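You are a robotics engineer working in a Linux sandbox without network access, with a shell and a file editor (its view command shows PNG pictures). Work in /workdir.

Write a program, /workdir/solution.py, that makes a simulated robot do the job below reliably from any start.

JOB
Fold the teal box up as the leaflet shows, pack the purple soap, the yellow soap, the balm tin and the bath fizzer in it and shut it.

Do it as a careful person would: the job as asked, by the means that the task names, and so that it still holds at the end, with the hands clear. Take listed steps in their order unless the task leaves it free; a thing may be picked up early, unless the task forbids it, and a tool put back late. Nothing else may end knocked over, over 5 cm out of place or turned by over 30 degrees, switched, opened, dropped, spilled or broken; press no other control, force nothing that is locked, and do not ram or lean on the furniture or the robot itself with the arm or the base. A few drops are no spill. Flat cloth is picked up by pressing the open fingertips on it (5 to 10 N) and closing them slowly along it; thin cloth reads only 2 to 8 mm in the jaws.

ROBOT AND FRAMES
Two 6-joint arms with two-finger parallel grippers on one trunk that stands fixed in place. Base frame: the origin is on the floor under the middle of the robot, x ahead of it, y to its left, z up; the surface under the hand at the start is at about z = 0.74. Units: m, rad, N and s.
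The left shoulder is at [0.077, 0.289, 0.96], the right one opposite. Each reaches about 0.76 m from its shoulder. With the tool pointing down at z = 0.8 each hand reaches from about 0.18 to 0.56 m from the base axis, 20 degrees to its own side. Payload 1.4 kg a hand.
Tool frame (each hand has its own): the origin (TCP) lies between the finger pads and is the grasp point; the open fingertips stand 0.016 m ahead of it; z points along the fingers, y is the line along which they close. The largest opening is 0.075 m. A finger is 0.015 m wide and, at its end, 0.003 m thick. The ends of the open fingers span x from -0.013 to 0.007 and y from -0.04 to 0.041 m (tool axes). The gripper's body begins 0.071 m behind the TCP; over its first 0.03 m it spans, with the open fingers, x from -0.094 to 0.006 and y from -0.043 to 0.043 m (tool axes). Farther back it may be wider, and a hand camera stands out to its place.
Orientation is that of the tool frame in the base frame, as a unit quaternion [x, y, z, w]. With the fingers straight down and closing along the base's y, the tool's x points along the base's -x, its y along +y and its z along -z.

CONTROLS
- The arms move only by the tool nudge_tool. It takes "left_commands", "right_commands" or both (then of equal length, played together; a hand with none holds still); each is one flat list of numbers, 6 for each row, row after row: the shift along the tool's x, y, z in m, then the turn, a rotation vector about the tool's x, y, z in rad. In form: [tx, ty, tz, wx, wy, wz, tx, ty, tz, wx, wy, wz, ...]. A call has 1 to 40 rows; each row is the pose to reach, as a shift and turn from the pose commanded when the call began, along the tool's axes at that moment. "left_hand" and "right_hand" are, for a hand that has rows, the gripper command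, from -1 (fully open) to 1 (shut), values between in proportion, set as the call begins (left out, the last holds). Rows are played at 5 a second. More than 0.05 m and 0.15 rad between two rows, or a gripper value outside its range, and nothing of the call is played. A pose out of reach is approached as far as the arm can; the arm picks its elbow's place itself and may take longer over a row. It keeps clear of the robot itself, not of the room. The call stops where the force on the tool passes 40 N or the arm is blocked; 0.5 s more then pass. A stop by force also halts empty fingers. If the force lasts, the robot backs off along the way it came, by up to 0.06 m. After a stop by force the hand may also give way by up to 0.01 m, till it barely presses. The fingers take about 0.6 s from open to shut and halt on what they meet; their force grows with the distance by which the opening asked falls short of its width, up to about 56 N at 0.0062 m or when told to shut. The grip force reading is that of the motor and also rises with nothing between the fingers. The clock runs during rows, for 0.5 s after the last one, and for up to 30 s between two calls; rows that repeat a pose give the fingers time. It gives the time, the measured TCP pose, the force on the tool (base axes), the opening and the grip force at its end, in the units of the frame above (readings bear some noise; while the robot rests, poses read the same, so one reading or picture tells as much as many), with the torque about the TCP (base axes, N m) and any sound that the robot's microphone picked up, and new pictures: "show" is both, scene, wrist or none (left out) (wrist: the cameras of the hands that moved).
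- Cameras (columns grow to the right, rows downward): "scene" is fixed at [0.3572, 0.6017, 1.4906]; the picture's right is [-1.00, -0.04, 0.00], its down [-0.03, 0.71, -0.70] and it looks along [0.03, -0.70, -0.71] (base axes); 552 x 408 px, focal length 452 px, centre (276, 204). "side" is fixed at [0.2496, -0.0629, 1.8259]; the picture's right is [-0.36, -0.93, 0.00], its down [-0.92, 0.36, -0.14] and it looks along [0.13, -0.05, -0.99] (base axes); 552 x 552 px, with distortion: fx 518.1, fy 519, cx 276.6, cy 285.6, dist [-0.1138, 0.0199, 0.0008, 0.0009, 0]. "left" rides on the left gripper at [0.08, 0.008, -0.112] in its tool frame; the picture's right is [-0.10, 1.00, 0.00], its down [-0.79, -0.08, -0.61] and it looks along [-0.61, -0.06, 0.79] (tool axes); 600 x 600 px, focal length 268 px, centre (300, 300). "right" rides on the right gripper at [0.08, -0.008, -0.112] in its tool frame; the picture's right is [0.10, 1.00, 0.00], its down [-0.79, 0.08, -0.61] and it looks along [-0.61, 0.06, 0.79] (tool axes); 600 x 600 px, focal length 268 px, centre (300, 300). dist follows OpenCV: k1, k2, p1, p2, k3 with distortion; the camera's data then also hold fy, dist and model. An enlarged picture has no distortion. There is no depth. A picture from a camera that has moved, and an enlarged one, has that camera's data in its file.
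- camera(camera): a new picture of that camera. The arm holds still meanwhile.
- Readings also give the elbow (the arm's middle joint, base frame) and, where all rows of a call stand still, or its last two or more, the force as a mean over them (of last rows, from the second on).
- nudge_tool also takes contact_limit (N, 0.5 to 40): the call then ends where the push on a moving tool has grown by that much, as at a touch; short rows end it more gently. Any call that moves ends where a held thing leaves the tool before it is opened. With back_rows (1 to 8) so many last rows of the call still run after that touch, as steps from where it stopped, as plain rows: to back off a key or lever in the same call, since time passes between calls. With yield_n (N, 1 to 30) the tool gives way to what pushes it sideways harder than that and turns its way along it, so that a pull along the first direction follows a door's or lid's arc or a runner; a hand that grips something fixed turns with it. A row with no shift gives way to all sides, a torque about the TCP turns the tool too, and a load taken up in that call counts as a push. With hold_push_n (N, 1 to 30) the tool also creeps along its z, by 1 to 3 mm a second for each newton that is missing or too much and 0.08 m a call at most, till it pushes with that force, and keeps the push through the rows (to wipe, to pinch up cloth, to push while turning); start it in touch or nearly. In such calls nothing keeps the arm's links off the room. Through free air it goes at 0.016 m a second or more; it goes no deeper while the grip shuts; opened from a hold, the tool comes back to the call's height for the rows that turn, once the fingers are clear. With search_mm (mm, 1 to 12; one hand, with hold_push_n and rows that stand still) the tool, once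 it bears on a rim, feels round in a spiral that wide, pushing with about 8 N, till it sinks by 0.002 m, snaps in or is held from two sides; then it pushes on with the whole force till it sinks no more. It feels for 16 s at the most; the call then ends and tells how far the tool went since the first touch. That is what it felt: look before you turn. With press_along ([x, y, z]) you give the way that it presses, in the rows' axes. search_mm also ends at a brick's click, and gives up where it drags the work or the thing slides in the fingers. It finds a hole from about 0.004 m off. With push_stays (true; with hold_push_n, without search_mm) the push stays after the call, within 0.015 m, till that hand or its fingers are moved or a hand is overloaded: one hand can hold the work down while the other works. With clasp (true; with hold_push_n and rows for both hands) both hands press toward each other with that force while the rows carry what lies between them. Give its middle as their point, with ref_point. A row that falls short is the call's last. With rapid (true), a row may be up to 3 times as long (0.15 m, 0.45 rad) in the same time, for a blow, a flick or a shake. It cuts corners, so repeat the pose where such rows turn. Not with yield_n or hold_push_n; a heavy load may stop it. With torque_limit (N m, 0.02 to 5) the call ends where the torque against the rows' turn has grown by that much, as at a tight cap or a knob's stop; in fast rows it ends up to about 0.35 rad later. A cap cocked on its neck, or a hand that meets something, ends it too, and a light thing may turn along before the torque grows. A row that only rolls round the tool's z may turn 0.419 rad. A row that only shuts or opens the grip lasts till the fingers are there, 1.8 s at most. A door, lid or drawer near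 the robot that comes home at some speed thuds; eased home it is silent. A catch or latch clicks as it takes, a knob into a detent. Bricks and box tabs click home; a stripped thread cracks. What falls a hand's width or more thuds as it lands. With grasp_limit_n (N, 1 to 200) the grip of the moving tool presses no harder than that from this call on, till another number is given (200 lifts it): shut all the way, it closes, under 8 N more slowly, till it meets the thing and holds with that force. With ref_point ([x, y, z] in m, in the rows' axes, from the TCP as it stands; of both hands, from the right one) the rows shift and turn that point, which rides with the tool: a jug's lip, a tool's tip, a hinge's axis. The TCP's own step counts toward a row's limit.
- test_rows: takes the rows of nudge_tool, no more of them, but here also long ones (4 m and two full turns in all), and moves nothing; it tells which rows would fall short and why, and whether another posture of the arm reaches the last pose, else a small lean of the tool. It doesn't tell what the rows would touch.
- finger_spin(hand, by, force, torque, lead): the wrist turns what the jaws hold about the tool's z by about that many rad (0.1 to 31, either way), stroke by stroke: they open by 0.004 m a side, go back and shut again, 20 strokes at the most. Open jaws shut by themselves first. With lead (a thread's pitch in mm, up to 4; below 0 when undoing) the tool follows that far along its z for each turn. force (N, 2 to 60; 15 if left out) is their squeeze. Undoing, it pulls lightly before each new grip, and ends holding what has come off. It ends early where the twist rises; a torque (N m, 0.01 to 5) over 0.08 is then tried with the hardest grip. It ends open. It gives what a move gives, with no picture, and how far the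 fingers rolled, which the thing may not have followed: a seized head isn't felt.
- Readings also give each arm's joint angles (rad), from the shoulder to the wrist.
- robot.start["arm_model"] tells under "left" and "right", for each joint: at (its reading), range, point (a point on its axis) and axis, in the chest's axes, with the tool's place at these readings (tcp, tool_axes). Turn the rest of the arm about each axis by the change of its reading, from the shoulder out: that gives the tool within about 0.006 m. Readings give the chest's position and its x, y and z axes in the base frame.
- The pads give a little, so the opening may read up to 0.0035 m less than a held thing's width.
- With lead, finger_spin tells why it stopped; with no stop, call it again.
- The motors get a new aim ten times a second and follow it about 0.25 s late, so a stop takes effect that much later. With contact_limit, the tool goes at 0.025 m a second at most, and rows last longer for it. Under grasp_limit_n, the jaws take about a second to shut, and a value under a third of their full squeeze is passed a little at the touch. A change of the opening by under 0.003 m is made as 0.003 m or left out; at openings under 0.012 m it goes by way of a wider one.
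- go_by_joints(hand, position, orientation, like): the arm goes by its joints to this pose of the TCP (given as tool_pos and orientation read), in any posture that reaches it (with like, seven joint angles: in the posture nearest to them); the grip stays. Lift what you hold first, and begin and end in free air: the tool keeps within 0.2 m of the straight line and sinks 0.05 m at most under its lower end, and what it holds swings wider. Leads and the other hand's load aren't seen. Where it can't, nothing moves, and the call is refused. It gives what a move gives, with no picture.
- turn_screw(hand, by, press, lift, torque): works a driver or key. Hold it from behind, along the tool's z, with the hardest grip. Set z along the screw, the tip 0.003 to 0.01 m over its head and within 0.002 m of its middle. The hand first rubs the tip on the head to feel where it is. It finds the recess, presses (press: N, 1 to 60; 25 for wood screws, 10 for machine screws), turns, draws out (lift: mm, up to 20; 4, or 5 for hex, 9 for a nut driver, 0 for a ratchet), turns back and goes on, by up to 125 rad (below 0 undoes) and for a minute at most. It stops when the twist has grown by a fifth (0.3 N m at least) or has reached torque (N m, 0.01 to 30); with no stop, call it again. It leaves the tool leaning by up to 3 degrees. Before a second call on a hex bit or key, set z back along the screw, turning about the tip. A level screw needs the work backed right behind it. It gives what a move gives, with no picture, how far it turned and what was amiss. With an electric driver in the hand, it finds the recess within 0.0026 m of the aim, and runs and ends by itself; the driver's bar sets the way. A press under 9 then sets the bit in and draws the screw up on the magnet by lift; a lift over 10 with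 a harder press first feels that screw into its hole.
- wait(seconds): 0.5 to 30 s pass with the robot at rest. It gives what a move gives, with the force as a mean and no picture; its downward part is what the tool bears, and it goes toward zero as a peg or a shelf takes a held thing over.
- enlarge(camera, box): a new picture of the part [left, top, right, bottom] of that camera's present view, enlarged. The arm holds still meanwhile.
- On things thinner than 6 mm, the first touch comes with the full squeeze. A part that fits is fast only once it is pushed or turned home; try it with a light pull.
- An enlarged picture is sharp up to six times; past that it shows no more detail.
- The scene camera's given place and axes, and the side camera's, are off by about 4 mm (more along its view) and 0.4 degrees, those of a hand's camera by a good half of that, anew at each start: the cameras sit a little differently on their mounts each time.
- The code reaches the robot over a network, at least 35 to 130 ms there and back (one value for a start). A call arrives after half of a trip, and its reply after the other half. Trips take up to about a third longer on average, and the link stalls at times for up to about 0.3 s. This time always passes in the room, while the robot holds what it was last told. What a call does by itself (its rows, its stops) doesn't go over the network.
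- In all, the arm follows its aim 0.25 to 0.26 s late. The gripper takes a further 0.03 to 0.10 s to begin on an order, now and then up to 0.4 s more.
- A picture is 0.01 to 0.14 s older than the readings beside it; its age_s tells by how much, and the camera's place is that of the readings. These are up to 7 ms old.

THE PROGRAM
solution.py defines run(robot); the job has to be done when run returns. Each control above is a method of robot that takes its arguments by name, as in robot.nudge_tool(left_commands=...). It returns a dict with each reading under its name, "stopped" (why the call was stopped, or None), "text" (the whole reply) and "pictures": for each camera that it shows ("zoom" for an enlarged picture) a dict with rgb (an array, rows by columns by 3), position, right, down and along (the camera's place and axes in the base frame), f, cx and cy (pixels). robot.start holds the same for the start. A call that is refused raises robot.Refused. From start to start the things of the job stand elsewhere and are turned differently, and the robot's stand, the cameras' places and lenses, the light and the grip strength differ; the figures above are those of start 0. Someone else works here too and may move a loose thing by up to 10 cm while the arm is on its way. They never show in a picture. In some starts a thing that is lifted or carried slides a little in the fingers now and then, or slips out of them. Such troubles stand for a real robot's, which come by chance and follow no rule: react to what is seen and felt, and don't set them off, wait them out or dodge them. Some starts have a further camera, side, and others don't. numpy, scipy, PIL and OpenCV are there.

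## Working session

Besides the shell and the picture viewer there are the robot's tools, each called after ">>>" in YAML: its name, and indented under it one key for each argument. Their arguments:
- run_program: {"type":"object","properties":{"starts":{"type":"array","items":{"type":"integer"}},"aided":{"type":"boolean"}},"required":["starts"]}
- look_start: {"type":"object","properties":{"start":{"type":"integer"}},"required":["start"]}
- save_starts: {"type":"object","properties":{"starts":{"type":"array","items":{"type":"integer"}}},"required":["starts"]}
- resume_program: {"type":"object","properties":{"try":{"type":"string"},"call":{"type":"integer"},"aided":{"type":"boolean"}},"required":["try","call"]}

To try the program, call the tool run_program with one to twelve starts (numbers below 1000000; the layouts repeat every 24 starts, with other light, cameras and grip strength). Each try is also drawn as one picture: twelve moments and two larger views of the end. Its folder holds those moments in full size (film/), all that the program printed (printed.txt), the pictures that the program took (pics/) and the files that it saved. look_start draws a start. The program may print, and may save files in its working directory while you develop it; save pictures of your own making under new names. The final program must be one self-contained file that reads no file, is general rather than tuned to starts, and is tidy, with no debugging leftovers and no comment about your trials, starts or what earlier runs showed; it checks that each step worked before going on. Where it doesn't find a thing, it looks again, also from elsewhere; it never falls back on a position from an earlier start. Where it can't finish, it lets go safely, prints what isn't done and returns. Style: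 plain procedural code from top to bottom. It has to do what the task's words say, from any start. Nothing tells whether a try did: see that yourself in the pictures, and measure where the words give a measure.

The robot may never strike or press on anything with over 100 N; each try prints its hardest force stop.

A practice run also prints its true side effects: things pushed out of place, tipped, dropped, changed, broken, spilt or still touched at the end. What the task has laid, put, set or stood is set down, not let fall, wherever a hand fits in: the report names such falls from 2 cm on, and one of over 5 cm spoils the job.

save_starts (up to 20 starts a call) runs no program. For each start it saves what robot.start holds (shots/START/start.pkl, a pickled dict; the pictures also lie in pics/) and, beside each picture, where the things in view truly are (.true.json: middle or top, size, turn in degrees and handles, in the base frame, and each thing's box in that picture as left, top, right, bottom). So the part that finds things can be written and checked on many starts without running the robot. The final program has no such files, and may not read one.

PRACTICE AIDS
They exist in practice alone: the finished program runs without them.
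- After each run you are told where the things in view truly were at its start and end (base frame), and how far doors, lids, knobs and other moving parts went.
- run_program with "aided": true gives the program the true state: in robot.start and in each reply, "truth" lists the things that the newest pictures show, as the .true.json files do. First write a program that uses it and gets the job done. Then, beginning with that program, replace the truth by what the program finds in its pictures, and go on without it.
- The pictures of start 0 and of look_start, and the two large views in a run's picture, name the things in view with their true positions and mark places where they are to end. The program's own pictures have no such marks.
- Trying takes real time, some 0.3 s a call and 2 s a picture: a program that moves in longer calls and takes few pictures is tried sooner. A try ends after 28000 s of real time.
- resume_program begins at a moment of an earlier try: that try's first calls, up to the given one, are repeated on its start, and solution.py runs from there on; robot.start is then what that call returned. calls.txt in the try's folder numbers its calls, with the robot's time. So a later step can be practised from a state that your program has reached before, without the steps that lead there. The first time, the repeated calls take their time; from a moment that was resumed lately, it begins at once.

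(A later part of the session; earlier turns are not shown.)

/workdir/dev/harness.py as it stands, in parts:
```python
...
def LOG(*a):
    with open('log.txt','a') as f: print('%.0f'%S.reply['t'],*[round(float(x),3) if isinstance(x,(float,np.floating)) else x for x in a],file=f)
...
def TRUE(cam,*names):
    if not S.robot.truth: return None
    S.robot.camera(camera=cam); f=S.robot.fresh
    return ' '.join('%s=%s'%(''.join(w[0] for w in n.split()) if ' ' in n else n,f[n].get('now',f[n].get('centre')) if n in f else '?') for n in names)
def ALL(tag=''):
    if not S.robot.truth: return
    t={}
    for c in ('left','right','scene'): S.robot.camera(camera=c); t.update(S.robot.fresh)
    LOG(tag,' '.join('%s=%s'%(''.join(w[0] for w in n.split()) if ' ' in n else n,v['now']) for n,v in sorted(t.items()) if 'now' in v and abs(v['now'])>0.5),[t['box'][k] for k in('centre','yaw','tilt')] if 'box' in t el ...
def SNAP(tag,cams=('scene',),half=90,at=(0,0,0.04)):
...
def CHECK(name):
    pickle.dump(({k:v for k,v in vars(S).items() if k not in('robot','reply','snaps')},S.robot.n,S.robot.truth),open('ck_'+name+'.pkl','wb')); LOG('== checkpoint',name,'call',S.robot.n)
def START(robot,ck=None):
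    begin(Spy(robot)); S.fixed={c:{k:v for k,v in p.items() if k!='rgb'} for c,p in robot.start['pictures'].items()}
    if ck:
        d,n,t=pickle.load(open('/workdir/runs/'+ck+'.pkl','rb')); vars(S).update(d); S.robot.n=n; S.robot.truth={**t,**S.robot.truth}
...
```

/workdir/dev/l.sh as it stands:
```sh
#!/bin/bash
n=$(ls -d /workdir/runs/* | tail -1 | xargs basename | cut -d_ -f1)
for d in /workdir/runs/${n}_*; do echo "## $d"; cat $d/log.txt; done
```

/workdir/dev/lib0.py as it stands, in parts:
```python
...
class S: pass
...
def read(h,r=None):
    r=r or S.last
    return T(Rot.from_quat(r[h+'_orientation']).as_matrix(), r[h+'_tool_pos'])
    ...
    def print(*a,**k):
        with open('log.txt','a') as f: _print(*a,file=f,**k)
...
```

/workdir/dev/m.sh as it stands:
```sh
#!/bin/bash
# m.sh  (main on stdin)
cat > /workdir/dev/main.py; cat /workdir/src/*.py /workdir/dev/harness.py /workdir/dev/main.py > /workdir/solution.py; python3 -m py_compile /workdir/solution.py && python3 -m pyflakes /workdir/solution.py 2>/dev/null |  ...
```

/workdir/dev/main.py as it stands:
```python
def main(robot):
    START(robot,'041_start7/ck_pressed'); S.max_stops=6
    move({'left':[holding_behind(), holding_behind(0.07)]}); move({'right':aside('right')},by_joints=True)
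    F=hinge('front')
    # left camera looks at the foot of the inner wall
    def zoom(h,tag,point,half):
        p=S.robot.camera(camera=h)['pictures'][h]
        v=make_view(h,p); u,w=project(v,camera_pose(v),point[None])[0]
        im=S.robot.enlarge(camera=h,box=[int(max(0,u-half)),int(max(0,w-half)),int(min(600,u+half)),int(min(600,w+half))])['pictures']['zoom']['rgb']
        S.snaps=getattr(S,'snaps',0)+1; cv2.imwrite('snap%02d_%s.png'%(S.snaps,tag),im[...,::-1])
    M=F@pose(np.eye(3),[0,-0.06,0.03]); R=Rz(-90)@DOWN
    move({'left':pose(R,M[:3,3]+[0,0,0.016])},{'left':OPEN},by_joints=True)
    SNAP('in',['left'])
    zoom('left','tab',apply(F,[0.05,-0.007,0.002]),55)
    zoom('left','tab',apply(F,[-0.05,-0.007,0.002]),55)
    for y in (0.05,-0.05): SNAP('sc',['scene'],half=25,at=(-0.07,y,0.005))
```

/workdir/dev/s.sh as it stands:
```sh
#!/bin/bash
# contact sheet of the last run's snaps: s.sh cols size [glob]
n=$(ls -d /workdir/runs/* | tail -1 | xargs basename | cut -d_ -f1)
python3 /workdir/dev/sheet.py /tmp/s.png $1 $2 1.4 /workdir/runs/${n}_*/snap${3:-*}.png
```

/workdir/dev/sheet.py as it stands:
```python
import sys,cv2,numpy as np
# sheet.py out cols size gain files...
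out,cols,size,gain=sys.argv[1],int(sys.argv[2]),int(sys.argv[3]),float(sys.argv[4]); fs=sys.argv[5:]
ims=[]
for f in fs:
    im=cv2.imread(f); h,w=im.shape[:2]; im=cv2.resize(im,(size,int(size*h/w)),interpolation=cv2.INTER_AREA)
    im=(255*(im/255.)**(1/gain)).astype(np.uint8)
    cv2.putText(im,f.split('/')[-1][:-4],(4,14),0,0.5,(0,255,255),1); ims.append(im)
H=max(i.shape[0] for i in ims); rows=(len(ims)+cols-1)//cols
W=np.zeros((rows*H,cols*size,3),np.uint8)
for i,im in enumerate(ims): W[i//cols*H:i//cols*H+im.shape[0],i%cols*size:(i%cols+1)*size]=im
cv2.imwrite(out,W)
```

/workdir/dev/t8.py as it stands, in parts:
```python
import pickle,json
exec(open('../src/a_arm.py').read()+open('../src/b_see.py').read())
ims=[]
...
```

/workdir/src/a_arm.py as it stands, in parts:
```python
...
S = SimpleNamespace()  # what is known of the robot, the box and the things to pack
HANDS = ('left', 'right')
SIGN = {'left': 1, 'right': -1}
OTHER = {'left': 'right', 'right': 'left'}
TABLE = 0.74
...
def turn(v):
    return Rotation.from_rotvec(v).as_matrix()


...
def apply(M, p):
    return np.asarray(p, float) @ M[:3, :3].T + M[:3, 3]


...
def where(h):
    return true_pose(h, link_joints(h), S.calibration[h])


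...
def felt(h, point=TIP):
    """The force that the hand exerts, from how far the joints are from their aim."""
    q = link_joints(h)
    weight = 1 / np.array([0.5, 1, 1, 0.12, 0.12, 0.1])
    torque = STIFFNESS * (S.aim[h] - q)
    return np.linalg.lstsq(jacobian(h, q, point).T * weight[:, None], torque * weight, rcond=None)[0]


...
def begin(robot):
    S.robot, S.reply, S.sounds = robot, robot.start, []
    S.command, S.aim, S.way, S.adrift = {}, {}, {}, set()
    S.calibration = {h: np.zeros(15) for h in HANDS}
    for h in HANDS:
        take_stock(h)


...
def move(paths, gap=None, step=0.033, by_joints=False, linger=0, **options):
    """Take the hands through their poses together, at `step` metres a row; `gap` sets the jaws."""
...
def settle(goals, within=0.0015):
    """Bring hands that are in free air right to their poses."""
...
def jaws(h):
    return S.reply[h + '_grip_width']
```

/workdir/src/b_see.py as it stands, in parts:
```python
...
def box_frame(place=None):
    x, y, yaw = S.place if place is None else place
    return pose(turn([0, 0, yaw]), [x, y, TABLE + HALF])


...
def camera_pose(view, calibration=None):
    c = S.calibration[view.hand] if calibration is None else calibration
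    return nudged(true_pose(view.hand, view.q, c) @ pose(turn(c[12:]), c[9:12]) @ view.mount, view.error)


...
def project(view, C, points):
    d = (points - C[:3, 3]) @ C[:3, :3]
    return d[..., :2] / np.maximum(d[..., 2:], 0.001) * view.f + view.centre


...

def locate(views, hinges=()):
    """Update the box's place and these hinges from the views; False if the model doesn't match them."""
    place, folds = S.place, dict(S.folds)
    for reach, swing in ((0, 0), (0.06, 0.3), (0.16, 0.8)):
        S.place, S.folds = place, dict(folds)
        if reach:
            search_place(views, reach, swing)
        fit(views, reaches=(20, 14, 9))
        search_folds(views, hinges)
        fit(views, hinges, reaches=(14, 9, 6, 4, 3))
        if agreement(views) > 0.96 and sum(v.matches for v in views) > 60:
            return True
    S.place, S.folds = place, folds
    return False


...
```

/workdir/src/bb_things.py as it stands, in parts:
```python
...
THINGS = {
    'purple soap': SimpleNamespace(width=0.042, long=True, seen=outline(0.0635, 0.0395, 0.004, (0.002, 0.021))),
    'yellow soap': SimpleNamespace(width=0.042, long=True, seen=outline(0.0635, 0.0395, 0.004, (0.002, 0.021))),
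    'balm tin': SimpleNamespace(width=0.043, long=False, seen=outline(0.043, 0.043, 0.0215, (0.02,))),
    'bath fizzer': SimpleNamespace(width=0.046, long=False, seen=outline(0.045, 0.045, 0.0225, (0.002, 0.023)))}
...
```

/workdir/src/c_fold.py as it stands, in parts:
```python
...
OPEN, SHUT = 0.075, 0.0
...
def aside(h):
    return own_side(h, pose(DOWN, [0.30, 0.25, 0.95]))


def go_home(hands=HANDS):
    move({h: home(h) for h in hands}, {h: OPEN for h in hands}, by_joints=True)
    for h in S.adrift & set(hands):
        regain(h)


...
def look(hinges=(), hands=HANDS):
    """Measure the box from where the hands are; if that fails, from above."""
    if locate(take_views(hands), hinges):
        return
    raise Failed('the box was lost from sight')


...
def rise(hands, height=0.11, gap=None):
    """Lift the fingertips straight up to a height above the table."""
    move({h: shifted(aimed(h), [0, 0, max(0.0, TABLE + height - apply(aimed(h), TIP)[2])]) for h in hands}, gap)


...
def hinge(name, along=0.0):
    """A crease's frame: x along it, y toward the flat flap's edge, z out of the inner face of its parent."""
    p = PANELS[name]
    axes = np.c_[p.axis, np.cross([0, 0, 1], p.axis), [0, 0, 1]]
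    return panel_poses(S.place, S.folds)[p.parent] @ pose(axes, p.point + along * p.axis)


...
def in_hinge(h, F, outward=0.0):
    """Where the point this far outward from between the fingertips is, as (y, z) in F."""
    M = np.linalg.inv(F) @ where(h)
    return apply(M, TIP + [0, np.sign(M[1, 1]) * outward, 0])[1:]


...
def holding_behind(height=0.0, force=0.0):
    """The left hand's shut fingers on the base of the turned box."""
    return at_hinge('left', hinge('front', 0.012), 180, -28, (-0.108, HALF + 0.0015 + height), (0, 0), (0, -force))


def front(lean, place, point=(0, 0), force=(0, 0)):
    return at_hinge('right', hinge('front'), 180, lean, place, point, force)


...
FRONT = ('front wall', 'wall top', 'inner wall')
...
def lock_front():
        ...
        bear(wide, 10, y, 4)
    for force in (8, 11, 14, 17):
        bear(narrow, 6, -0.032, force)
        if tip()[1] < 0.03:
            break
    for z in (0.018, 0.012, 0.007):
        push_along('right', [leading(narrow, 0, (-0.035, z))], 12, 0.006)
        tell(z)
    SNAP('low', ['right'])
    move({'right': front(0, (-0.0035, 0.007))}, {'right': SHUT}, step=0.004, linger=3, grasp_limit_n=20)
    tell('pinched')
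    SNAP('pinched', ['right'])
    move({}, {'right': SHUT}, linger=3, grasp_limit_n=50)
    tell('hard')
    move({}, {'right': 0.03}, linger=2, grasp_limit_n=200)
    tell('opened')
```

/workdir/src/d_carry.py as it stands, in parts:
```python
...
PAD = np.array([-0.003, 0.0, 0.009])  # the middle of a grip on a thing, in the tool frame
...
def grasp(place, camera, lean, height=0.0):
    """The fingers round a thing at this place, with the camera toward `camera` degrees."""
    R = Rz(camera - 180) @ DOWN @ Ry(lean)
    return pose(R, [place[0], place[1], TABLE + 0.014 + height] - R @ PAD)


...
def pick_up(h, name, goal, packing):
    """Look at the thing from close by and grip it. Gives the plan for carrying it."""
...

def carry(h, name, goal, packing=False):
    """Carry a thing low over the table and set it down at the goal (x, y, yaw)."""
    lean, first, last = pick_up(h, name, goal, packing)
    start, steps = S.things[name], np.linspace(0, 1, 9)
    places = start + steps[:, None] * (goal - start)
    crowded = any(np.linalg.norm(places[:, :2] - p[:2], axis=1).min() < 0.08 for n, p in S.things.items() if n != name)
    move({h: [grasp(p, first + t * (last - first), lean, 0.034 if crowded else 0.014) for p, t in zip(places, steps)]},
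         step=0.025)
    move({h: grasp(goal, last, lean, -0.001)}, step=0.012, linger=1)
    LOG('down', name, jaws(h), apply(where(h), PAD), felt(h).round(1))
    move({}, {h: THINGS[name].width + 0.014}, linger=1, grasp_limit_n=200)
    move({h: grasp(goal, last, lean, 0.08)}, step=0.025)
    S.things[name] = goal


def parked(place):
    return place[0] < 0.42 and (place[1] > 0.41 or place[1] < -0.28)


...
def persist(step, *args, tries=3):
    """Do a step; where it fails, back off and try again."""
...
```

View /tmp/s.png

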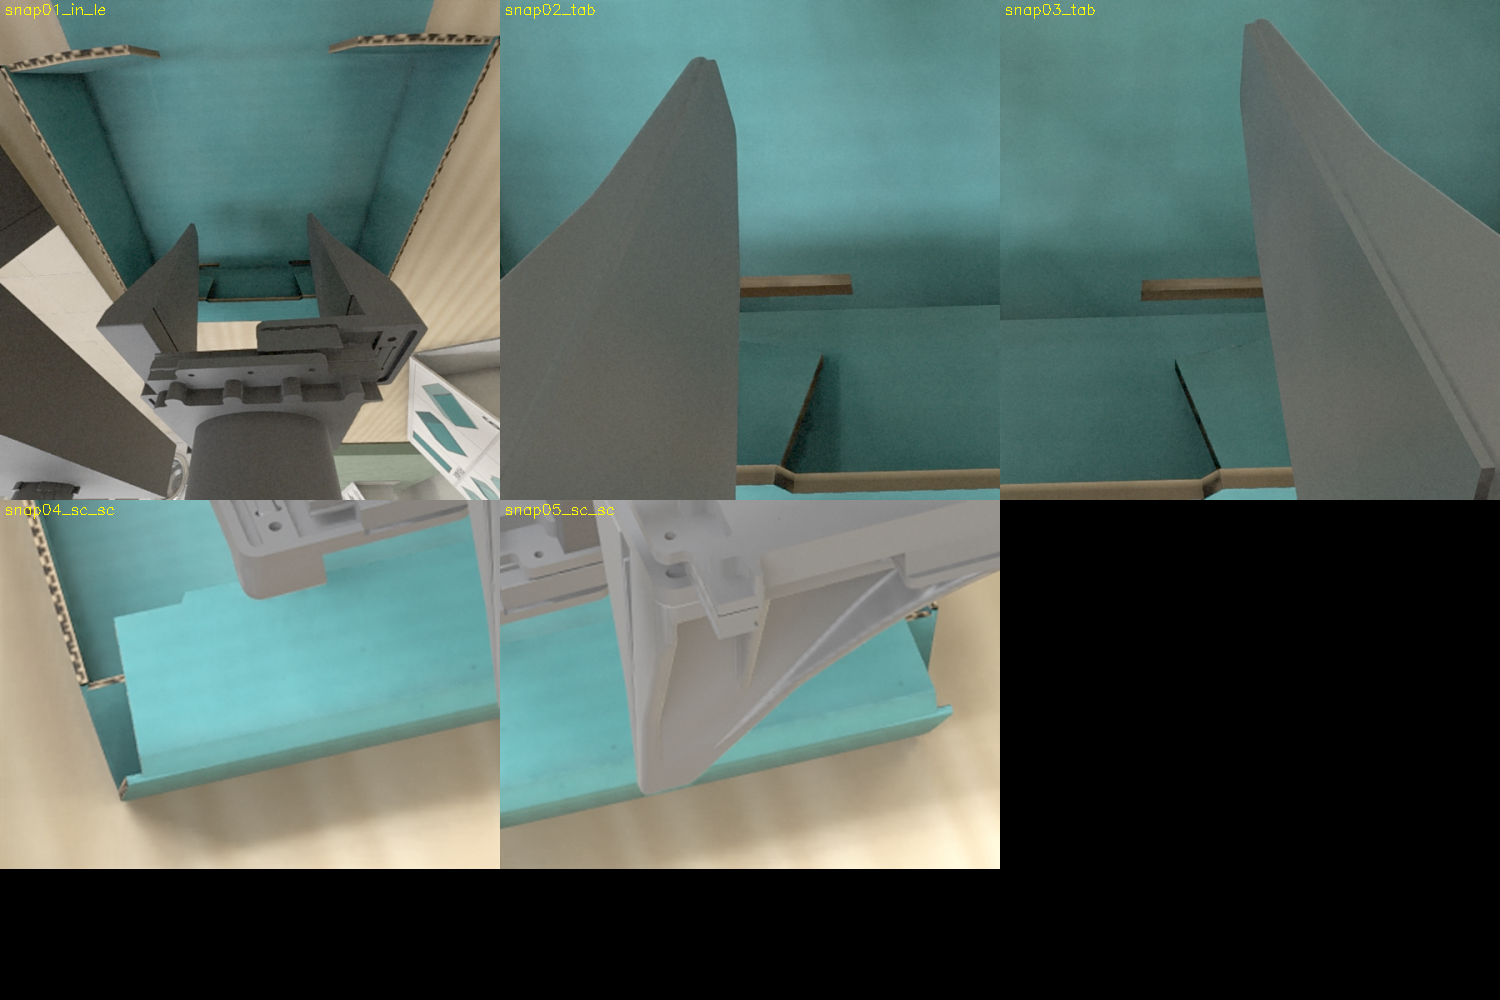

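```bash
cd /workdir; ls runs/042_start7/pics | tail -12; python3 - <<'E'
import json,glob,numpy as np,cv2
fs=sorted(glob.glob('/workdir/runs/042_start7/pics/*zoom*.json'))
fs=[f for f in fs if 'true' not in f]
for f in fs[:2]:
    d=json.load(open(f)); print(f,{k:v for k,v in d.items()})
    im=cv2.imread(f[:-5]+'.png'); print(im.shape)
E
```

```text
411_left.json
411_left.png
412_zoom.json
412_zoom.png
413_left.json
413_left.png
415_zoom.json
415_zoom.png
416_zoom.json
416_zoom.png
417_zoom.json
417_zoom.png
/workdir/runs/042_start7/pics/412_zoom.json {'position': [0.3374, 0.0668, 0.9043], 'right': [0.9959, -0.0886, 0.0131], 'down': [-0.0793, -0.8054, 0.5874], 'along': [-0.0415, -0.5861, -0.8092], 'f': 1463.8, 'cx': 621.8, 'cy': 245.5, 'age_s': 0.029}
(600, 600, 3)
/workdir/runs/042_start7/pics/415_zoom.json {'position': [0.3374, 0.0668, 0.9043], 'right': [0.9959, -0.0886, 0.0131], 'down': [-0.0793, -0.8054, 0.5874], 'along': [-0.0415, -0.5861, -0.8092], 'f': 1463.8, 'cx': -81.8, 'cy': 267.3, 'age_s': 0.039}
(600, 600, 3)
```

```bash
cd /workdir; python3 - <<'E'
import json,numpy as np,cv2
for n,u,box in((412,370,(280,440,300,410)),(415,220,(150,310,310,420))):
    f=f'/workdir/runs/042_start7/pics/{n}_zoom'
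    d=json.load(open(f+'.json')); im=cv2.imread(f+'.png')[...,::-1].astype(float)
    col=im[:,u-15:u+15].mean(1)
    for v in range(322,390,2):
        ray=np.array(d['right'])*(u-d['cx'])/d['f']+np.array(d['down'])*(v-d['cy'])/d['f']+d['along']
        p=d['position']+ray*(0.7427-d['position'][2])/ray[2]
        print(v,col[v].round().astype(int),round(p[1]*1000,1),end=' | ')
    print()
    x0,x1,y0,y1=box
    cv2.imwrite(f'/tmp/z{n}.png',cv2.resize(np.uint8(255*(im[y0:y1,x0:x1,::-1]/255)**0.5),None,fx=4,fy=4,interpolation=cv2.INTER_CUBIC))
E
python3 dev/sheet.py /tmp/s.png 2 640 1 /tmp/z412.png /tmp/z415.png
```

```text
322 [25 53 49] -60.1 | 324 [25 52 49] -60.4 | 326 [25 52 48] -60.8 | 328 [28 49 44] -61.1 | 330 [54 54 42] -61.5 | 332 [66 56 39] -61.9 | 334 [65 55 37] -62.2 | 336 [68 57 39] -62.6 | 338 [71 59 41] -63.0 | 340 [66 55 37] -63.3 | 342 [58 48 34] -63.7 | 344 [22 14  4] -64.1 | 346 [22 14  6] -64.4 | 348 [23 15  6] -64.8 | 350 [24 16  7] -65.2 | 352 [24 16  8] -65.5 | 354 [19 22 16] -65.9 | 356 [20 37 33] -66.3 | 358 [16 35 32] -66.6 | 360 [17 36 33] -67.0 | 362 [17 37 34] -67.4 | 364 [17 36 33] -67.8 | 366 [17 36 33] -68.1 | 368 [16 35 32] -68.5 | 370 [17 35 32] -68.9 | 372 [18 38 34] -69.3 | 374 [23 46 41] -69.6 | 376 [24 47 42] -70.0 | 378 [22 46 41] -70.4 | 380 [22 46 41] -70.8 | 382 [21 45 39] -71.2 | 384 [22 45 40] -71.5 | 386 [23 46 41] -71.9 | 388 [23 47 41] -72.3 | 
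322 [21 46 43] -63.9 | 324 [22 47 43] -64.2 | 326 [21 46 42] -64.6 | 328 [21 45 42] -65.0 | 330 [21 46 42] -65.3 | 332 [22 45 41] -65.7 | 334 [34 43 35] -66.1 | 336 [51 44 29] -66.4 | 338 [52 43 27] -66.8 | 340 [54 45 29] -67.2 | 342 [53 44 28] -67.5 | 344 [47 40 25] -67.9 | 346 [48 41 27] -68.3 | 348 [22 17  6] -68.6 | 350 [23 17  9] -69.0 | 352 [22 17  8] -69.4 | 354 [25 19 10] -69.7 | 356 [29 22 12] -70.1 | 358 [24 20 12] -70.5 | 360 [23 35 30] -70.9 | 362 [18 39 35] -71.2 | 364 [18 39 35] -71.6 | 366 [18 38 35] -72.0 | 368 [17 37 34] -72.4 | 370 [17 37 34] -72.8 | 372 [17 37 34] -73.1 | 374 [17 37 33] -73.5 | 376 [15 36 33] -73.9 | 378 [25 48 44] -74.3 | 380 [24 49 45] -74.7 | 382 [25 51 47] -75.0 | 384 [24 50 46] -75.4 | 386 [24 51 47] -75.8 | 388 [25 52 48] -76.2 | 
```

View /tmp/s.png

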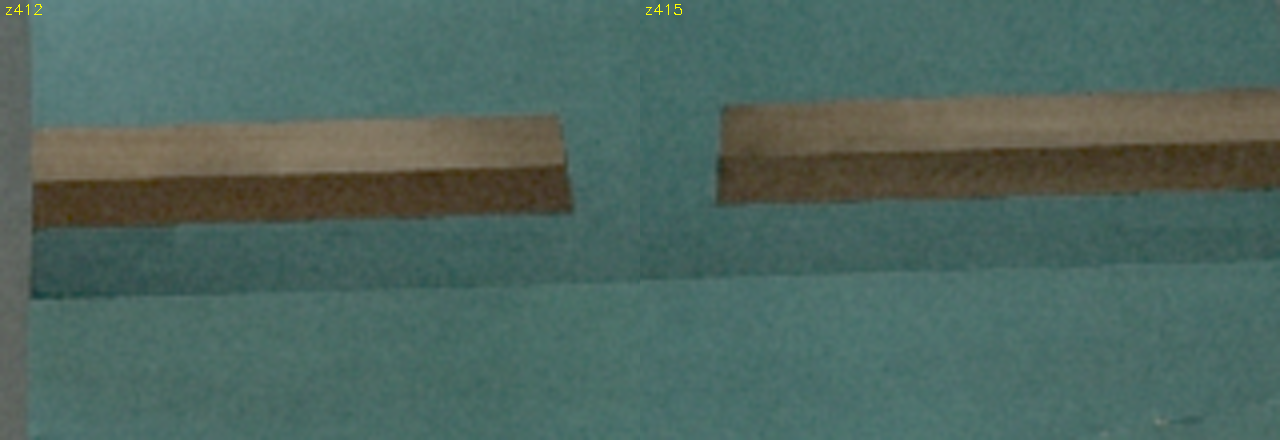

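```bash
cd /workdir; dev/m.sh <<'EOF'
def main(robot):
    START(robot,'040_start7/ck_pinched'); S.max_stops=6
    def tell(tag):
        LOG(tag, jaws('right'), S.reply['right_finger_force'], TRUE('right', *FRONT, 'left side', 'right side', 'left front ear', 'right front ear'), in_hinge('right', hinge('front')), felt('right').round(1))
    for grip in (8,20,35):
        move({'right': front(0,(-0.0035,0.014))}, step=0.012)
        move({}, {'right': SHUT}, linger=5, grasp_limit_n=grip)
        tell(('grip',grip))
        for n in (0.6,1.2,1.6):
            move({'right': front(0,(-0.0035,0.012),(0,0),(0,-min(28,n*grip)))}, step=0.01, linger=1)
            tell(n)
        move({'right': front(0,in_hinge('right', hinge('front')))}, step=0.012)
        move({}, {'right': 0.02}, linger=2)
        tell('open')
    LOG(S.sounds)
    CHECK('pressed')
EOF
```

```text
(no output)
```

>>> resume_program:
  try: "040_start7"
  call: 337
  aided: true

```text
start 7: the program ran to its end; ended at 475 s after 36 calls; force stops 0; side effects: gift box is still touched; picture: runs/043_start7/film.png
truly, at the start (base frame, m): teal box middle [0.338, -0.02, 0.741], turned -121.0 degrees; purple soap middle [0.295, 0.186, 0.751], turned -87.0 degrees; teal box inside top [0.339, -0.021, 0.743], turned -121.0 degrees; yellow soap middle [0.467, -0.314, 0.751], turned 113.0 degrees; balm tin middle [0.441, 0.221, 0.75], turned -100.0 degrees; bath fizzer middle [0.371, -0.275, 0.752], turned 64.0 degrees; teal box wall top middle [0.232, 0.043, 0.741], turned to -0.0 degrees (shut 90.0, open 0.0); teal box front wall middle [0.253, 0.031, 0.741], turned to -0.0 degrees (shut 90.0, open 0.0); teal box inner wall middle [0.211, 0.056, 0.741], turned to 0.0 degrees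 (shut 90.0, open 0.0); teal box left front ear middle [0.31, 0.128, 0.741], turned to -0.0 degrees (shut 90.0, open 0.0); teal box left side middle [0.396, 0.077, 0.741], turned to 0.0 degrees (shut 90.0, open 0.0); teal box right front ear middle [0.193, -0.065, 0.741], turned to -0.0 degrees (shut 90.0, open 0.0); teal box right side middle [0.279, -0.117, 0.741], turned to 0.0 degrees (shut 90.0, open 0.0); teal box right back ear middle [0.363, -0.167, 0.741], turned to 0.0 degrees (shut 90.0, open 0.0); teal box back wall middle [0.422, -0.071, 0.741], turned to -0.0 degrees (shut 90.0, open 0.0); teal box left back ear middle [0.479, 0.026, 0.741], turned to 0.0 degrees (shut 90.0, open 0.0)
truly, at the end (base frame, m): teal box middle [0.334, 0.006, 0.741], turned -3.0 degrees; purple soap middle [0.387, 0.441, 0.751], turned 1.0 degrees; teal box inside top [0.335, 0.008, 0.743], turned -3.0 degrees; yellow soap middle [0.293, -0.411, 0.751], turned -179.0 degrees; balm tin middle [0.287, 0.442, 0.75], turned -47.0 degrees; bath fizzer middle [0.297, -0.313, 0.752], turned 56.0 degrees; teal box inner wall middle [0.331, -0.064, 0.765], turned to 99.7 degrees (shut 90.0, open 0.0); teal box front wall middle [0.331, -0.071, 0.763], turned to 89.4 degrees (shut 90.0, open 0.0); teal box wall top middle [0.331, -0.068, 0.785], turned to 79.2 degrees (shut 90.0, open 0.0); teal box back wall middle [0.339, 0.104, 0.742], turned to 0.0 degrees (shut 90.0, open 0.0); teal box left back ear middle [0.27, 0.084, 0.764], turned to 85.5 degrees (shut 90.0, open 0.0); teal box left front ear middle [0.266, -0.064, 0.764], turned to 89.5 degrees (shut 90.0, open 0.0); teal box right back ear middle [0.406, 0.077, 0.764], turned to 87.4 degrees (shut 90.0, open 0.0);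 teal box left side middle [0.243, 0.01, 0.763], turned to 88.5 degrees (shut 90.0, open 0.0); teal box right side middle [0.426, 0.001, 0.763], turned to 88.5 degrees (shut 90.0, open 0.0); teal box lid middle [0.344, 0.197, 0.742], turned to -0.0 degrees (shut 90.0, open 0.0)
truly, parts that move: teal box wall top turns from 90 (shut) to 0 (open) degrees: -0 at the start, -0 to 79.5 on the way, 79.2 at the end; teal box front wall turns from 90 (shut) to 0 (open) degrees: -0 at the start, -0 to 89.9 on the way, 89.4 at the end; teal box inner wall turns from 90 (shut) to 0 (open) degrees: 0 at the start, 0 to 109.5 on the way, 99.7 at the end; teal box left front ear turns from 90 (shut) to 0 (open) degrees: -0 at the start, -0 to 89.6 on the way, 89.5 at the end; teal box left side turns from 90 (shut) to 0 (open) degrees: 0 at the start, 0 to 88.5 on the way, 88.5 at the end; teal box right front ear turns from 90 (shut) to 0 (open) degrees: -0 at the start, -0 to -0 on the way, -0 at the end; teal box right side turns from 90 (shut) to 0 (open) degrees: 0 at the start, 0 to 88.5 on the way, 88.5 at the end; teal box right back ear turns from 90 (shut) to 0 (open) degrees: 0 at the start, 0 to 87.4 on the way, 87.4 at the end
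```

```bash
cd /workdir; dev/l.sh
```

```text
## /workdir/runs/043_start7
446 ('grip', 8) 0.009 10.8 fw=89.9 wt=70.6 iw=109.5 ls=88.2 rs=88.2 lfe=89.6 rfe=? [-0.0041  0.013 ] [ 0.3 -0.5  0.2]
448 0.6 0.009 11.0 fw=89.9 wt=70.6 iw=109.4 ls=88.2 rs=88.2 lfe=89.6 rfe=? [-0.004   0.0124] [ 0.5 -0.5 -5.3]
449 1.2 0.009 11.0 fw=89.8 wt=72.4 iw=107.8 ls=88.2 rs=88.2 lfe=89.6 rfe=? [-0.0038  0.0116] [ 0.6 -0.5 -9.7]
450 1.6 0.009 11.7 fw=89.6 wt=77.9 iw=102.5 ls=88.4 rs=88.4 lfe=89.6 rfe=? [-0.0035  0.0108] [  0.6  -0.6 -12.5]
453 open 0.02 0.1 fw=89.5 wt=77.9 iw=100.9 ls=88.5 rs=88.5 lfe=89.5 rfe=? [-0.0034  0.0121] [ 0.2 -0.2 -0.9]
456 ('grip', 20) 0.009 33.7 fw=89.6 wt=78.5 iw=102.0 ls=88.5 rs=88.5 lfe=89.6 rfe=? [-0.0038  0.0148] [ 0.3 -0.  -0.9]
458 0.6 0.009 33.4 fw=89.6 wt=78.5 iw=101.9 ls=88.5 rs=88.5 lfe=89.6 rfe=? [-0.0036  0.0135] [  0.8  -0.1 -13.3]
460 1.2 0.009 33.7 fw=89.6 wt=78.6 iw=101.9 ls=88.5 rs=88.5 lfe=89.6 rfe=? [-0.002   0.0115] [  1.   -0.5 -24.3]
461 1.6 0.009 33.0 fw=89.6 wt=79.1 iw=101.4 ls=88.5 rs=88.5 lfe=89.6 rfe=? [-0.0017  0.0095] [  1.   -0.7 -27.3]
464 open 0.02 0.0 fw=89.4 wt=79.0 iw=99.8 ls=88.5 rs=88.5 lfe=89.5 rfe=? [-0.0039  0.0143] [ 0.3 -0.  -2.6]
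467 ('grip', 35) 0.009 37.5 fw=89.6 wt=79.3 iw=101.2 ls=88.5 rs=88.5 lfe=89.6 rfe=? [-0.0041  0.0153] [ 0.2 -0.2 -0.9]
469 0.6 0.009 37.5 fw=89.6 wt=79.4 iw=101.1 ls=88.5 rs=88.5 lfe=89.6 rfe=? [-0.004   0.0131] [  1.   -0.3 -21.8]
471 1.2 0.009 37.6 fw=89.6 wt=79.5 iw=101.0 ls=88.5 rs=88.5 lfe=89.5 rfe=? [-0.0015  0.0108] [  1.1  -0.5 -28. ]
472 1.6 0.009 37.8 fw=89.6 wt=79.5 iw=101.0 ls=88.5 rs=88.5 lfe=89.5 rfe=? [-0.0015  0.0101] [  1.1  -0.7 -27.5]
475 open 0.02 0.1 fw=89.4 wt=79.2 iw=99.7 ls=88.5 rs=88.5 lfe=89.5 rfe=? [-0.0045  0.0149] [ 0.2 -0.2 -2.5]
475 []
475 == checkpoint pressed call 373
```

```bash
cd /workdir; dev/m.sh <<'EOF'
def main(robot):
    START(robot,'043_start7/ck_pressed'); S.max_stops=6
    def tell(tag):
        LOG(tag, jaws('right'), TRUE('right', *FRONT, 'left side', 'right side', 'left front ear', 'right front ear'), in_hinge('right', hinge('front')), felt('right').round(1))
    move({'right': front(0,(-0.004,0.06))}, step=0.02)
    move({}, {'right': SHUT}, linger=2, grasp_limit_n=200)
    for y in (-0.006,-0.009):
        settle({'right': front(0,(y,0.054))})
        for n in (0,8,16,24):
            move({'right': front(0,(y,0.045),(0,0),(0,-n))}, step=0.01, linger=1)
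            tell(n)
        move({'right': front(0,(y,0.056))}, step=0.02)
        tell('up')
    move({'left':[holding_behind(), holding_behind(0.07)]}); rise(HANDS); go_home(); ALL()
    LOG(S.sounds)
    CHECK('pressed')
EOF
```

```text
(no output)
```

>>> resume_program:
  try: "043_start7"
  call: 373
  aided: true

```text
start 7: the program ran to its end; ended at 501 s after 32 calls; force stops 0; side effects: none; picture: runs/044_start7/film.png
truly, at the start (base frame, m): teal box middle [0.338, -0.02, 0.741], turned -121.0 degrees; purple soap middle [0.295, 0.186, 0.751], turned -87.0 degrees; teal box inside top [0.339, -0.021, 0.743], turned -121.0 degrees; yellow soap middle [0.467, -0.314, 0.751], turned 113.0 degrees; balm tin middle [0.441, 0.221, 0.75], turned -100.0 degrees; bath fizzer middle [0.371, -0.275, 0.752], turned 64.0 degrees; teal box wall top middle [0.232, 0.043, 0.741], turned to -0.0 degrees (shut 90.0, open 0.0); teal box front wall middle [0.253, 0.031, 0.741], turned to -0.0 degrees (shut 90.0, open 0.0); teal box inner wall middle [0.211, 0.056, 0.741], turned to 0.0 degrees (shut 90.0, open 0.0); teal box left front ear middle [0.31, 0.128, 0.741], turned to -0.0 degrees (shut 90.0, open 0.0); teal box left side middle [0.396, 0.077, 0.741], turned to 0.0 degrees (shut 90.0, open 0.0); teal box right front ear middle [0.193, -0.065, 0.741], turned to -0.0 degrees (shut 90.0, open 0.0); teal box right side middle [0.279, -0.117, 0.741], turned to 0.0 degrees (shut 90.0, open 0.0); teal box right back ear middle [0.363, -0.167, 0.741], turned to 0.0 degrees (shut 90.0, open 0.0); teal box back wall middle [0.422, -0.071, 0.741], turned to -0.0 degrees (shut 90.0, open 0.0); teal box left back ear middle [0.479, 0.026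, 0.741], turned to 0.0 degrees (shut 90.0, open 0.0)
truly, at the end (base frame, m): teal box middle [0.334, 0.005, 0.741], turned -3.0 degrees; purple soap middle [0.387, 0.441, 0.751], turned 1.0 degrees; teal box inside top [0.334, 0.007, 0.743], turned -3.0 degrees; yellow soap middle [0.293, -0.411, 0.751], turned -179.0 degrees; balm tin middle [0.287, 0.442, 0.75], turned -47.0 degrees; bath fizzer middle [0.297, -0.313, 0.752], turned 56.0 degrees; teal box wall top middle [0.331, -0.068, 0.785], turned to 90.6 degrees (shut 90.0, open 0.0); teal box left back ear middle [0.271, 0.084, 0.763], turned to 85.5 degrees (shut 90.0, open 0.0); teal box front wall middle [0.331, -0.071, 0.763], turned to 89.3 degrees (shut 90.0, open 0.0); teal box inner wall middle [0.331, -0.064, 0.763], turned to 88.4 degrees (shut 90.0, open 0.0); teal box left front ear middle [0.266, -0.065, 0.763], turned to 89.5 degrees (shut 90.0, open 0.0); teal box back wall middle [0.339, 0.103, 0.742], turned to 0.0 degrees (shut 90.0, open 0.0); teal box lid middle [0.344, 0.196, 0.742], turned to -0.0 degrees (shut 90.0, open 0.0); teal box right back ear middle [0.405, 0.076, 0.763], turned to 87.4 degrees (shut 90.0, open 0.0); teal box left lid wing middle [0.241, 0.204, 0.742], turned to 0.0 degrees (shut 90.0, open 0.0); teal box left side middle [0.243, 0.01, 0.763], turned to 89.2 degrees (shut 90.0, open 0.0)
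truly, parts that move: teal box wall top turns from 90 (shut) to 0 (open) degrees: -0 at the start, -0 to 90.6 on the way, 90.6 at the end; teal box front wall turns from 90 (shut) to 0 (open) degrees: -0 at the start, -0 to 89.9 on the way, 89.3 at the end; teal box inner wall turns from 90 (shut) to 0 (open) degrees: 0 at the start, 0 to 109.5 on the way, 88.4 at the end; teal box left front ear turns from 90 (shut) to 0 (open) degrees: -0 at the start, -0 to 89.6 on the way, 89.5 at the end; teal box left side turns from 90 (shut) to 0 (open) degrees: 0 at the start, 0 to 89.2 on the way, 89.2 at the end; teal box right front ear turns from 90 (shut) to 0 (open) degrees: -0 at the start, -0 to -0 on the way, -0 at the end; teal box right side turns from 90 (shut) to 0 (open) degrees: 0 at the start, 0 to 89.2 on the way, 89.2 at the end; teal box right back ear turns from 90 (shut) to 0 (open) degrees: 0 at the start, 0 to 87.4 on the way, 87.4 at the end
```

```bash
cd /workdir; dev/l.sh
```

```text
## /workdir/runs/044_start7
481 0 0.0 fw=89.4 wt=80.1 iw=98.8 ls=88.6 rs=88.6 lfe=89.5 rfe=? [-0.0057  0.0462] [ 0.   0.  -0.2]
481 !! heard: click, click
482 8 0.0 fw=89.4 wt=80.7 iw=98.2 ls=88.6 rs=88.6 lfe=89.6 rfe=? [-0.0056  0.0454] [ 0.4 -0.1 -7.9]
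484 16 0.0 fw=89.4 wt=84.4 iw=94.7 ls=88.8 rs=88.8 lfe=89.5 rfe=? [-0.0055  0.0443] [  0.6  -0.3 -15.4]
485 24 0.0 fw=89.6 wt=90.5 iw=88.6 ls=89.1 rs=89.1 lfe=89.6 rfe=? [-0.0053  0.0422] [  0.9  -0.6 -22.5]
487 up 0.0 fw=89.3 wt=90.6 iw=88.4 ls=89.2 rs=89.2 lfe=89.5 rfe=? [-0.0061  0.0534] [ 0.4 -0.1  1.3]
490 0 0.0 fw=89.3 wt=90.6 iw=88.4 ls=89.2 rs=89.2 lfe=89.5 rfe=? [-0.01    0.0449] [ 0.2 -0.3  0.1]
492 8 0.0 fw=89.3 wt=90.6 iw=88.4 ls=89.2 rs=89.2 lfe=89.5 rfe=? [-0.0107  0.0327] [ 0.  -1.5 -1.7]
493 16 0.0 fw=89.3 wt=90.6 iw=88.4 ls=89.2 rs=89.2 lfe=89.5 rfe=? [-0.0116  0.0191] [-0.5 -2.7 -2.4]
494 24 0.0 fw=89.3 wt=90.6 iw=88.4 ls=89.2 rs=89.2 lfe=89.5 rfe=? [-0.0148  0.0078] [-0.2 -4.1 -4.3]
496 up 0.0 fw=89.3 wt=90.6 iw=88.4 ls=89.2 rs=89.2 lfe=89.5 rfe=? [-0.0116  0.0554] [ 0.4 -0.6  0.7]
501  fw=89.3 iw=88.4 lbe=85.5 lfe=89.5 ls=89.2 rbe=87.4 wt=90.6 [[0.334, 0.005, 0.741], -3.0, 0]
501 ['heard: click, click']
501 == checkpoint pressed call 405
```

```bash
cd /workdir; python3 - <<'E'
s=open('src/c_fold.py').read()
i=s.index("    SNAP('low', ['right'])")
s=s[:i]+'''    move({'right': front(0, (-0.0035, 0.008))}, {'right': SHUT}, step=0.004, linger=4, grasp_limit_n=50)
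    tell('pinched')
    move({}, {'right': SHUT}, linger=2, grasp_limit_n=8)
    middle, low = in_hinge('right', hinge('front'))
    move({'right': [front(0, (middle, low), force=(0, -n)) for n in (8, 13, 17)]}, step=0.006, linger=1)
    tell('seated')
    move({'right': front(0, (middle, low))}, step=0.012)
    move({}, {'right': 0.022}, linger=1, grasp_limit_n=200)
    move({'right': front(0, (middle, 0.056))}, step=0.02)
    move({}, {'right': SHUT}, linger=2)
    settle({'right': front(0, (middle - 0.002, 0.054))})
    move({'right': [front(0, (middle - 0.002, 0.045), force=(0, -n)) for n in (0, 8, 16, 24)]}, step=0.008, linger=1)
    tell('pressed')
    move({'right': [front(0, (middle - 0.002, 0.047)), front(0, (middle, 0.1))],
          'left': [holding_behind(), holding_behind(0.09)]}, step=0.02)
    S.folds.update(front=90, top=90, inner=89)
'''
open('src/c_fold.py','w').write(s)

s=open('src/d_carry.py').read()
i=s.index("def carry(");j=s.index("def parked(")
s=s[:i]+'''def carry(h, name, goal, gate=None):
    """Carry a thing low over the table and set it down at the goal (x, y, yaw).

    A gate is the way into the box: a point outside it, a point inside it and the height between them."""
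    lean, first, last = pick_up(h, name, goal, gate is not None)
    start, steps = S.things[name], np.linspace(0, 1, 9)
    places = start[:2] + steps[:, None] * ((gate[0] if gate else goal)[:2] - start[:2])
    crowded = any(np.linalg.norm(places - p[:2], axis=1).min() < 0.08 for n, p in S.things.items() if n != name)
    path = [grasp(p, first + t * (last - first), lean, 0.034 if crowded else 0.014) for p, t in zip(places, steps)]
    if gate:
        path += [grasp(p, last, lean, gate[2]) for p in (gate[0], gate[0], gate[1], goal)]
    move({h: path}, step=0.025)
    move({h: grasp(goal, last, lean, 0.002 if gate else -0.001)}, step=0.012, linger=1)
    LOG('down', name, jaws(h), apply(where(h), PAD), felt(h).round(1))
    move({}, {h: THINGS[name].width + 0.011}, linger=1, grasp_limit_n=200)
    move({h: grasp(goal, last, lean, 0.08)}, step=0.025)
    S.things[name] = goal


'''+s[j:]
s+='''

SLOTS = {'left': [(0.031, 0.042), (0.031, -0.034)], 'right': [(-0.02, 0.042), (-0.02, -0.034)]}


def packed(name):
    x, y, _ = apply(np.linalg.inv(box_frame()), [*S.things[name][:2], TABLE])
    return abs(x) < 0.05 and abs(y) < 0.065


def pack(name):
    """Put a thing in a free quarter of the box: over the front wall from the right, between the ears from the left."""
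    look(hands=HANDS)
    B, h = box_frame(), 'left' if S.things[name][1] > S.place[1] else 'right'
    others = np.array([p[:2] for n, p in S.things.items() if n != name])
    x, y = max(SLOTS[h] + SLOTS[OTHER[h]],
               key=lambda p: min(0.045, np.linalg.norm(others - apply(B, [*p, 0])[:2], axis=1).min()))
    lane, height = (0, 0.036) if h == 'left' else (y, 0.05)
    goal = np.array([*apply(B, [x, y, 0])[:2], S.place[2] + np.pi / 2])
    move({OTHER[h]: aside(OTHER[h])}, by_joints=True)
    carry(h, name, goal, (apply(B, [0.125 * SIGN[h], lane, 0]), apply(B, [x, lane, 0]), height))
    go_home()


def pack_things():
    for name in sorted(THINGS, key=lambda n: abs(S.things[n][1])):
        persist(pack, name, tries=5)
'''
open('src/d_carry.py','w').write(s)

s=open('src/b_see.py').read()
s=s.replace('''    place, folds = S.place, dict(S.folds)
    for reach, swing in''','''    place, folds = S.place, dict(S.folds)
    for view in views:
        mask_things(view)
    for reach, swing in''')
s=s.replace('''def locate(views''','''def mask_things(view):
    """Take the things to pack out of a view, so that they aren't mistaken for the table."""
    for name, (x, y, yaw) in S.things.items():
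        points = (THINGS[name].seen * [1.3, 1.4, 1]) @ turn([0, 0, yaw]).T + [x, y, TABLE]
        uv = project(view, camera_pose(view), np.r_[points, points - [0, 0, 0.02]])
        if np.abs(uv).max() < 2000:
            for image in (view.vote, view.clear):
                cv2.fillConvexPoly(image, cv2.convexHull(np.int32(uv)), 0)


def locate(views''')
open('src/b_see.py','w').write(s)
s=open('src/a_arm.py').read()
s=s.replace("S.robot, S.reply, S.sounds = robot, robot.start, []","S.robot, S.reply, S.sounds, S.things = robot, robot.start, [], {}")
open('src/a_arm.py','w').write(s)
E
dev/m.sh <<'EOF'
def main(robot):
    START(robot,'044_start7/ck_pressed'); S.max_stops=6
    S.folds.update({'front':90,'top':90,'inner':89,'left side':89,'right side':89,'left front ear':90,'right front ear':90})
    LOG(S.things)
    pack_things(); look(); LOG(S.place); ALL(); SNAP('packed',['left','right','scene'])
    CHECK('packed')
EOF
```

```text
(no output)
```

>>> resume_program:
  try: "044_start7"
  call: 405
  aided: true

```text
start 7: the program ran to its end; ended at 590 s after 60 calls; force stops 0; side effects: none; picture: runs/045_start7/film.png
truly, at the start (base frame, m): teal box middle [0.338, -0.02, 0.741], turned -121.0 degrees; purple soap middle [0.295, 0.186, 0.751], turned -87.0 degrees; teal box inside top [0.339, -0.021, 0.743], turned -121.0 degrees; yellow soap middle [0.467, -0.314, 0.751], turned 113.0 degrees; balm tin middle [0.441, 0.221, 0.75], turned -100.0 degrees; bath fizzer middle [0.371, -0.275, 0.752], turned 64.0 degrees; teal box wall top middle [0.232, 0.043, 0.741], turned to -0.0 degrees (shut 90.0, open 0.0); teal box front wall middle [0.253, 0.031, 0.741], turned to -0.0 degrees (shut 90.0, open 0.0); teal box inner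 wall middle [0.211, 0.056, 0.741], turned to 0.0 degrees (shut 90.0, open 0.0); teal box left front ear middle [0.31, 0.128, 0.741], turned to -0.0 degrees (shut 90.0, open 0.0); teal box left side middle [0.396, 0.077, 0.741], turned to 0.0 degrees (shut 90.0, open 0.0); teal box right front ear middle [0.193, -0.065, 0.741], turned to -0.0 degrees (shut 90.0, open 0.0); teal box right side middle [0.279, -0.117, 0.741], turned to 0.0 degrees (shut 90.0, open 0.0); teal box right back ear middle [0.363, -0.167, 0.741], turned to 0.0 degrees (shut 90.0, open 0.0); teal box back wall middle [0.422, -0.071, 0.741], turned to -0.0 degrees (shut 90.0, open 0.0); teal box left back ear middle [0.479, 0.026, 0.741], turned to 0.0 degrees (shut 90.0, open 0.0)
truly, at the end (base frame, m): teal box middle [0.334, 0.005, 0.741], turned -3.0 degrees; purple soap middle [0.299, 0.041, 0.754], turned -2.0 degrees; teal box inside top [0.334, 0.007, 0.743], turned -3.0 degrees; yellow soap middle [0.372, -0.016, 0.754], turned 178.0 degrees; balm tin middle [0.379, 0.038, 0.753], turned -81.0 degrees; bath fizzer middle [0.294, -0.014, 0.755], turned 55.0 degrees; teal box wall top middle [0.331, -0.068, 0.785], turned to 90.6 degrees (shut 90.0, open 0.0); teal box left back ear middle [0.271, 0.084, 0.763], turned to 85.5 degrees (shut 90.0, open 0.0); teal box front wall middle [0.331, -0.071, 0.763], turned to 89.3 degrees (shut 90.0, open 0.0); teal box left front ear middle [0.266, -0.065, 0.763], turned to 89.5 degrees (shut 90.0, open 0.0); teal box inner wall middle [0.331, -0.064, 0.763], turned to 88.4 degrees (shut 90.0, open 0.0); teal box back wall middle [0.339, 0.103, 0.742], turned to 0.0 degrees (shut 90.0, open 0.0); teal box lid middle [0.344, 0.196, 0.742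], turned to -0.0 degrees (shut 90.0, open 0.0); teal box right back ear middle [0.406, 0.077, 0.763], turned to 85.2 degrees (shut 90.0, open 0.0); teal box left lid wing middle [0.241, 0.204, 0.742], turned to 0.0 degrees (shut 90.0, open 0.0); teal box left side middle [0.243, 0.01, 0.763], turned to 89.2 degrees (shut 90.0, open 0.0)
truly, parts that move: teal box wall top turns from 90 (shut) to 0 (open) degrees: -0 at the start, -0 to 90.6 on the way, 90.6 at the end; teal box front wall turns from 90 (shut) to 0 (open) degrees: -0 at the start, -0 to 89.6 on the way, 89.3 at the end; teal box inner wall turns from 90 (shut) to 0 (open) degrees: 0 at the start, 0 to 99.7 on the way, 88.4 at the end; teal box left front ear turns from 90 (shut) to 0 (open) degrees: -0 at the start, -0 to 89.6 on the way, 89.5 at the end; teal box left side turns from 90 (shut) to 0 (open) degrees: 0 at the start, 0 to 89.2 on the way, 89.2 at the end; teal box right front ear turns from 90 (shut) to 0 (open) degrees: -0 at the start, -0 to -0 on the way, -0 at the end; teal box right side turns from 90 (shut) to 0 (open) degrees: 0 at the start, 0 to 89.2 on the way, 89.2 at the end; teal box right back ear turns from 90 (shut) to 0 (open) degrees: 0 at the start, 0 to 87.4 on the way, 85.2 at the end
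```

```bash
cd /workdir; dev/l.sh; dev/s.sh 3 450
```

```text
## /workdir/runs/045_start7
501 {'purple soap': array([0.39, 0.44, 0.  ]), 'yellow soap': array([ 0.29, -0.41,  0.  ]), 'balm tin': array([0.29, 0.44, 0.  ]), 'bath fizzer': array([ 0.29, -0.31,  0.  ])}
511 gripped bath fizzer [ 0.2895 -0.3133  0.1888] 0 177 177 0.045 [ 0.2852 -0.3135  0.7517] 15.5
517 down bath fizzer 0.045 [ 0.2887 -0.0111  0.7579] [ 0.8 -0.3 -0.5]
532 gripped yellow soap [ 0.2826 -0.4118 -0.0036] 0 180 177 0.042 [ 0.2774 -0.4115  0.7501] 15.5
539 down yellow soap 0.042 [ 0.365  -0.0142  0.7568] [ 0.6 -0.6 -0. ]
555 gripped purple soap [0.3875 0.4418 0.0128] 0 181 177 0.042 [0.3834 0.4446 0.7506] 16.1
562 down purple soap 0.042 [0.2938 0.0396 0.7553] [-0.   0.2  1. ]
577 gripped balm tin [0.2862 0.4422 2.0009] 0 212 177 0.042 [0.2806 0.4435 0.7513] 16.3
584 down balm tin 0.042 [0.3725 0.0359 0.7569] [-0.2 -0.2 -0.3]
588 [0.3375 0.004  1.5172]
588  fw=89.3 iw=88.4 lbe=85.5 lfe=89.5 ls=89.2 rbe=85.2 wt=90.6 [[0.334, 0.005, 0.741], -3.0, 0]
588 == checkpoint packed call 465
```

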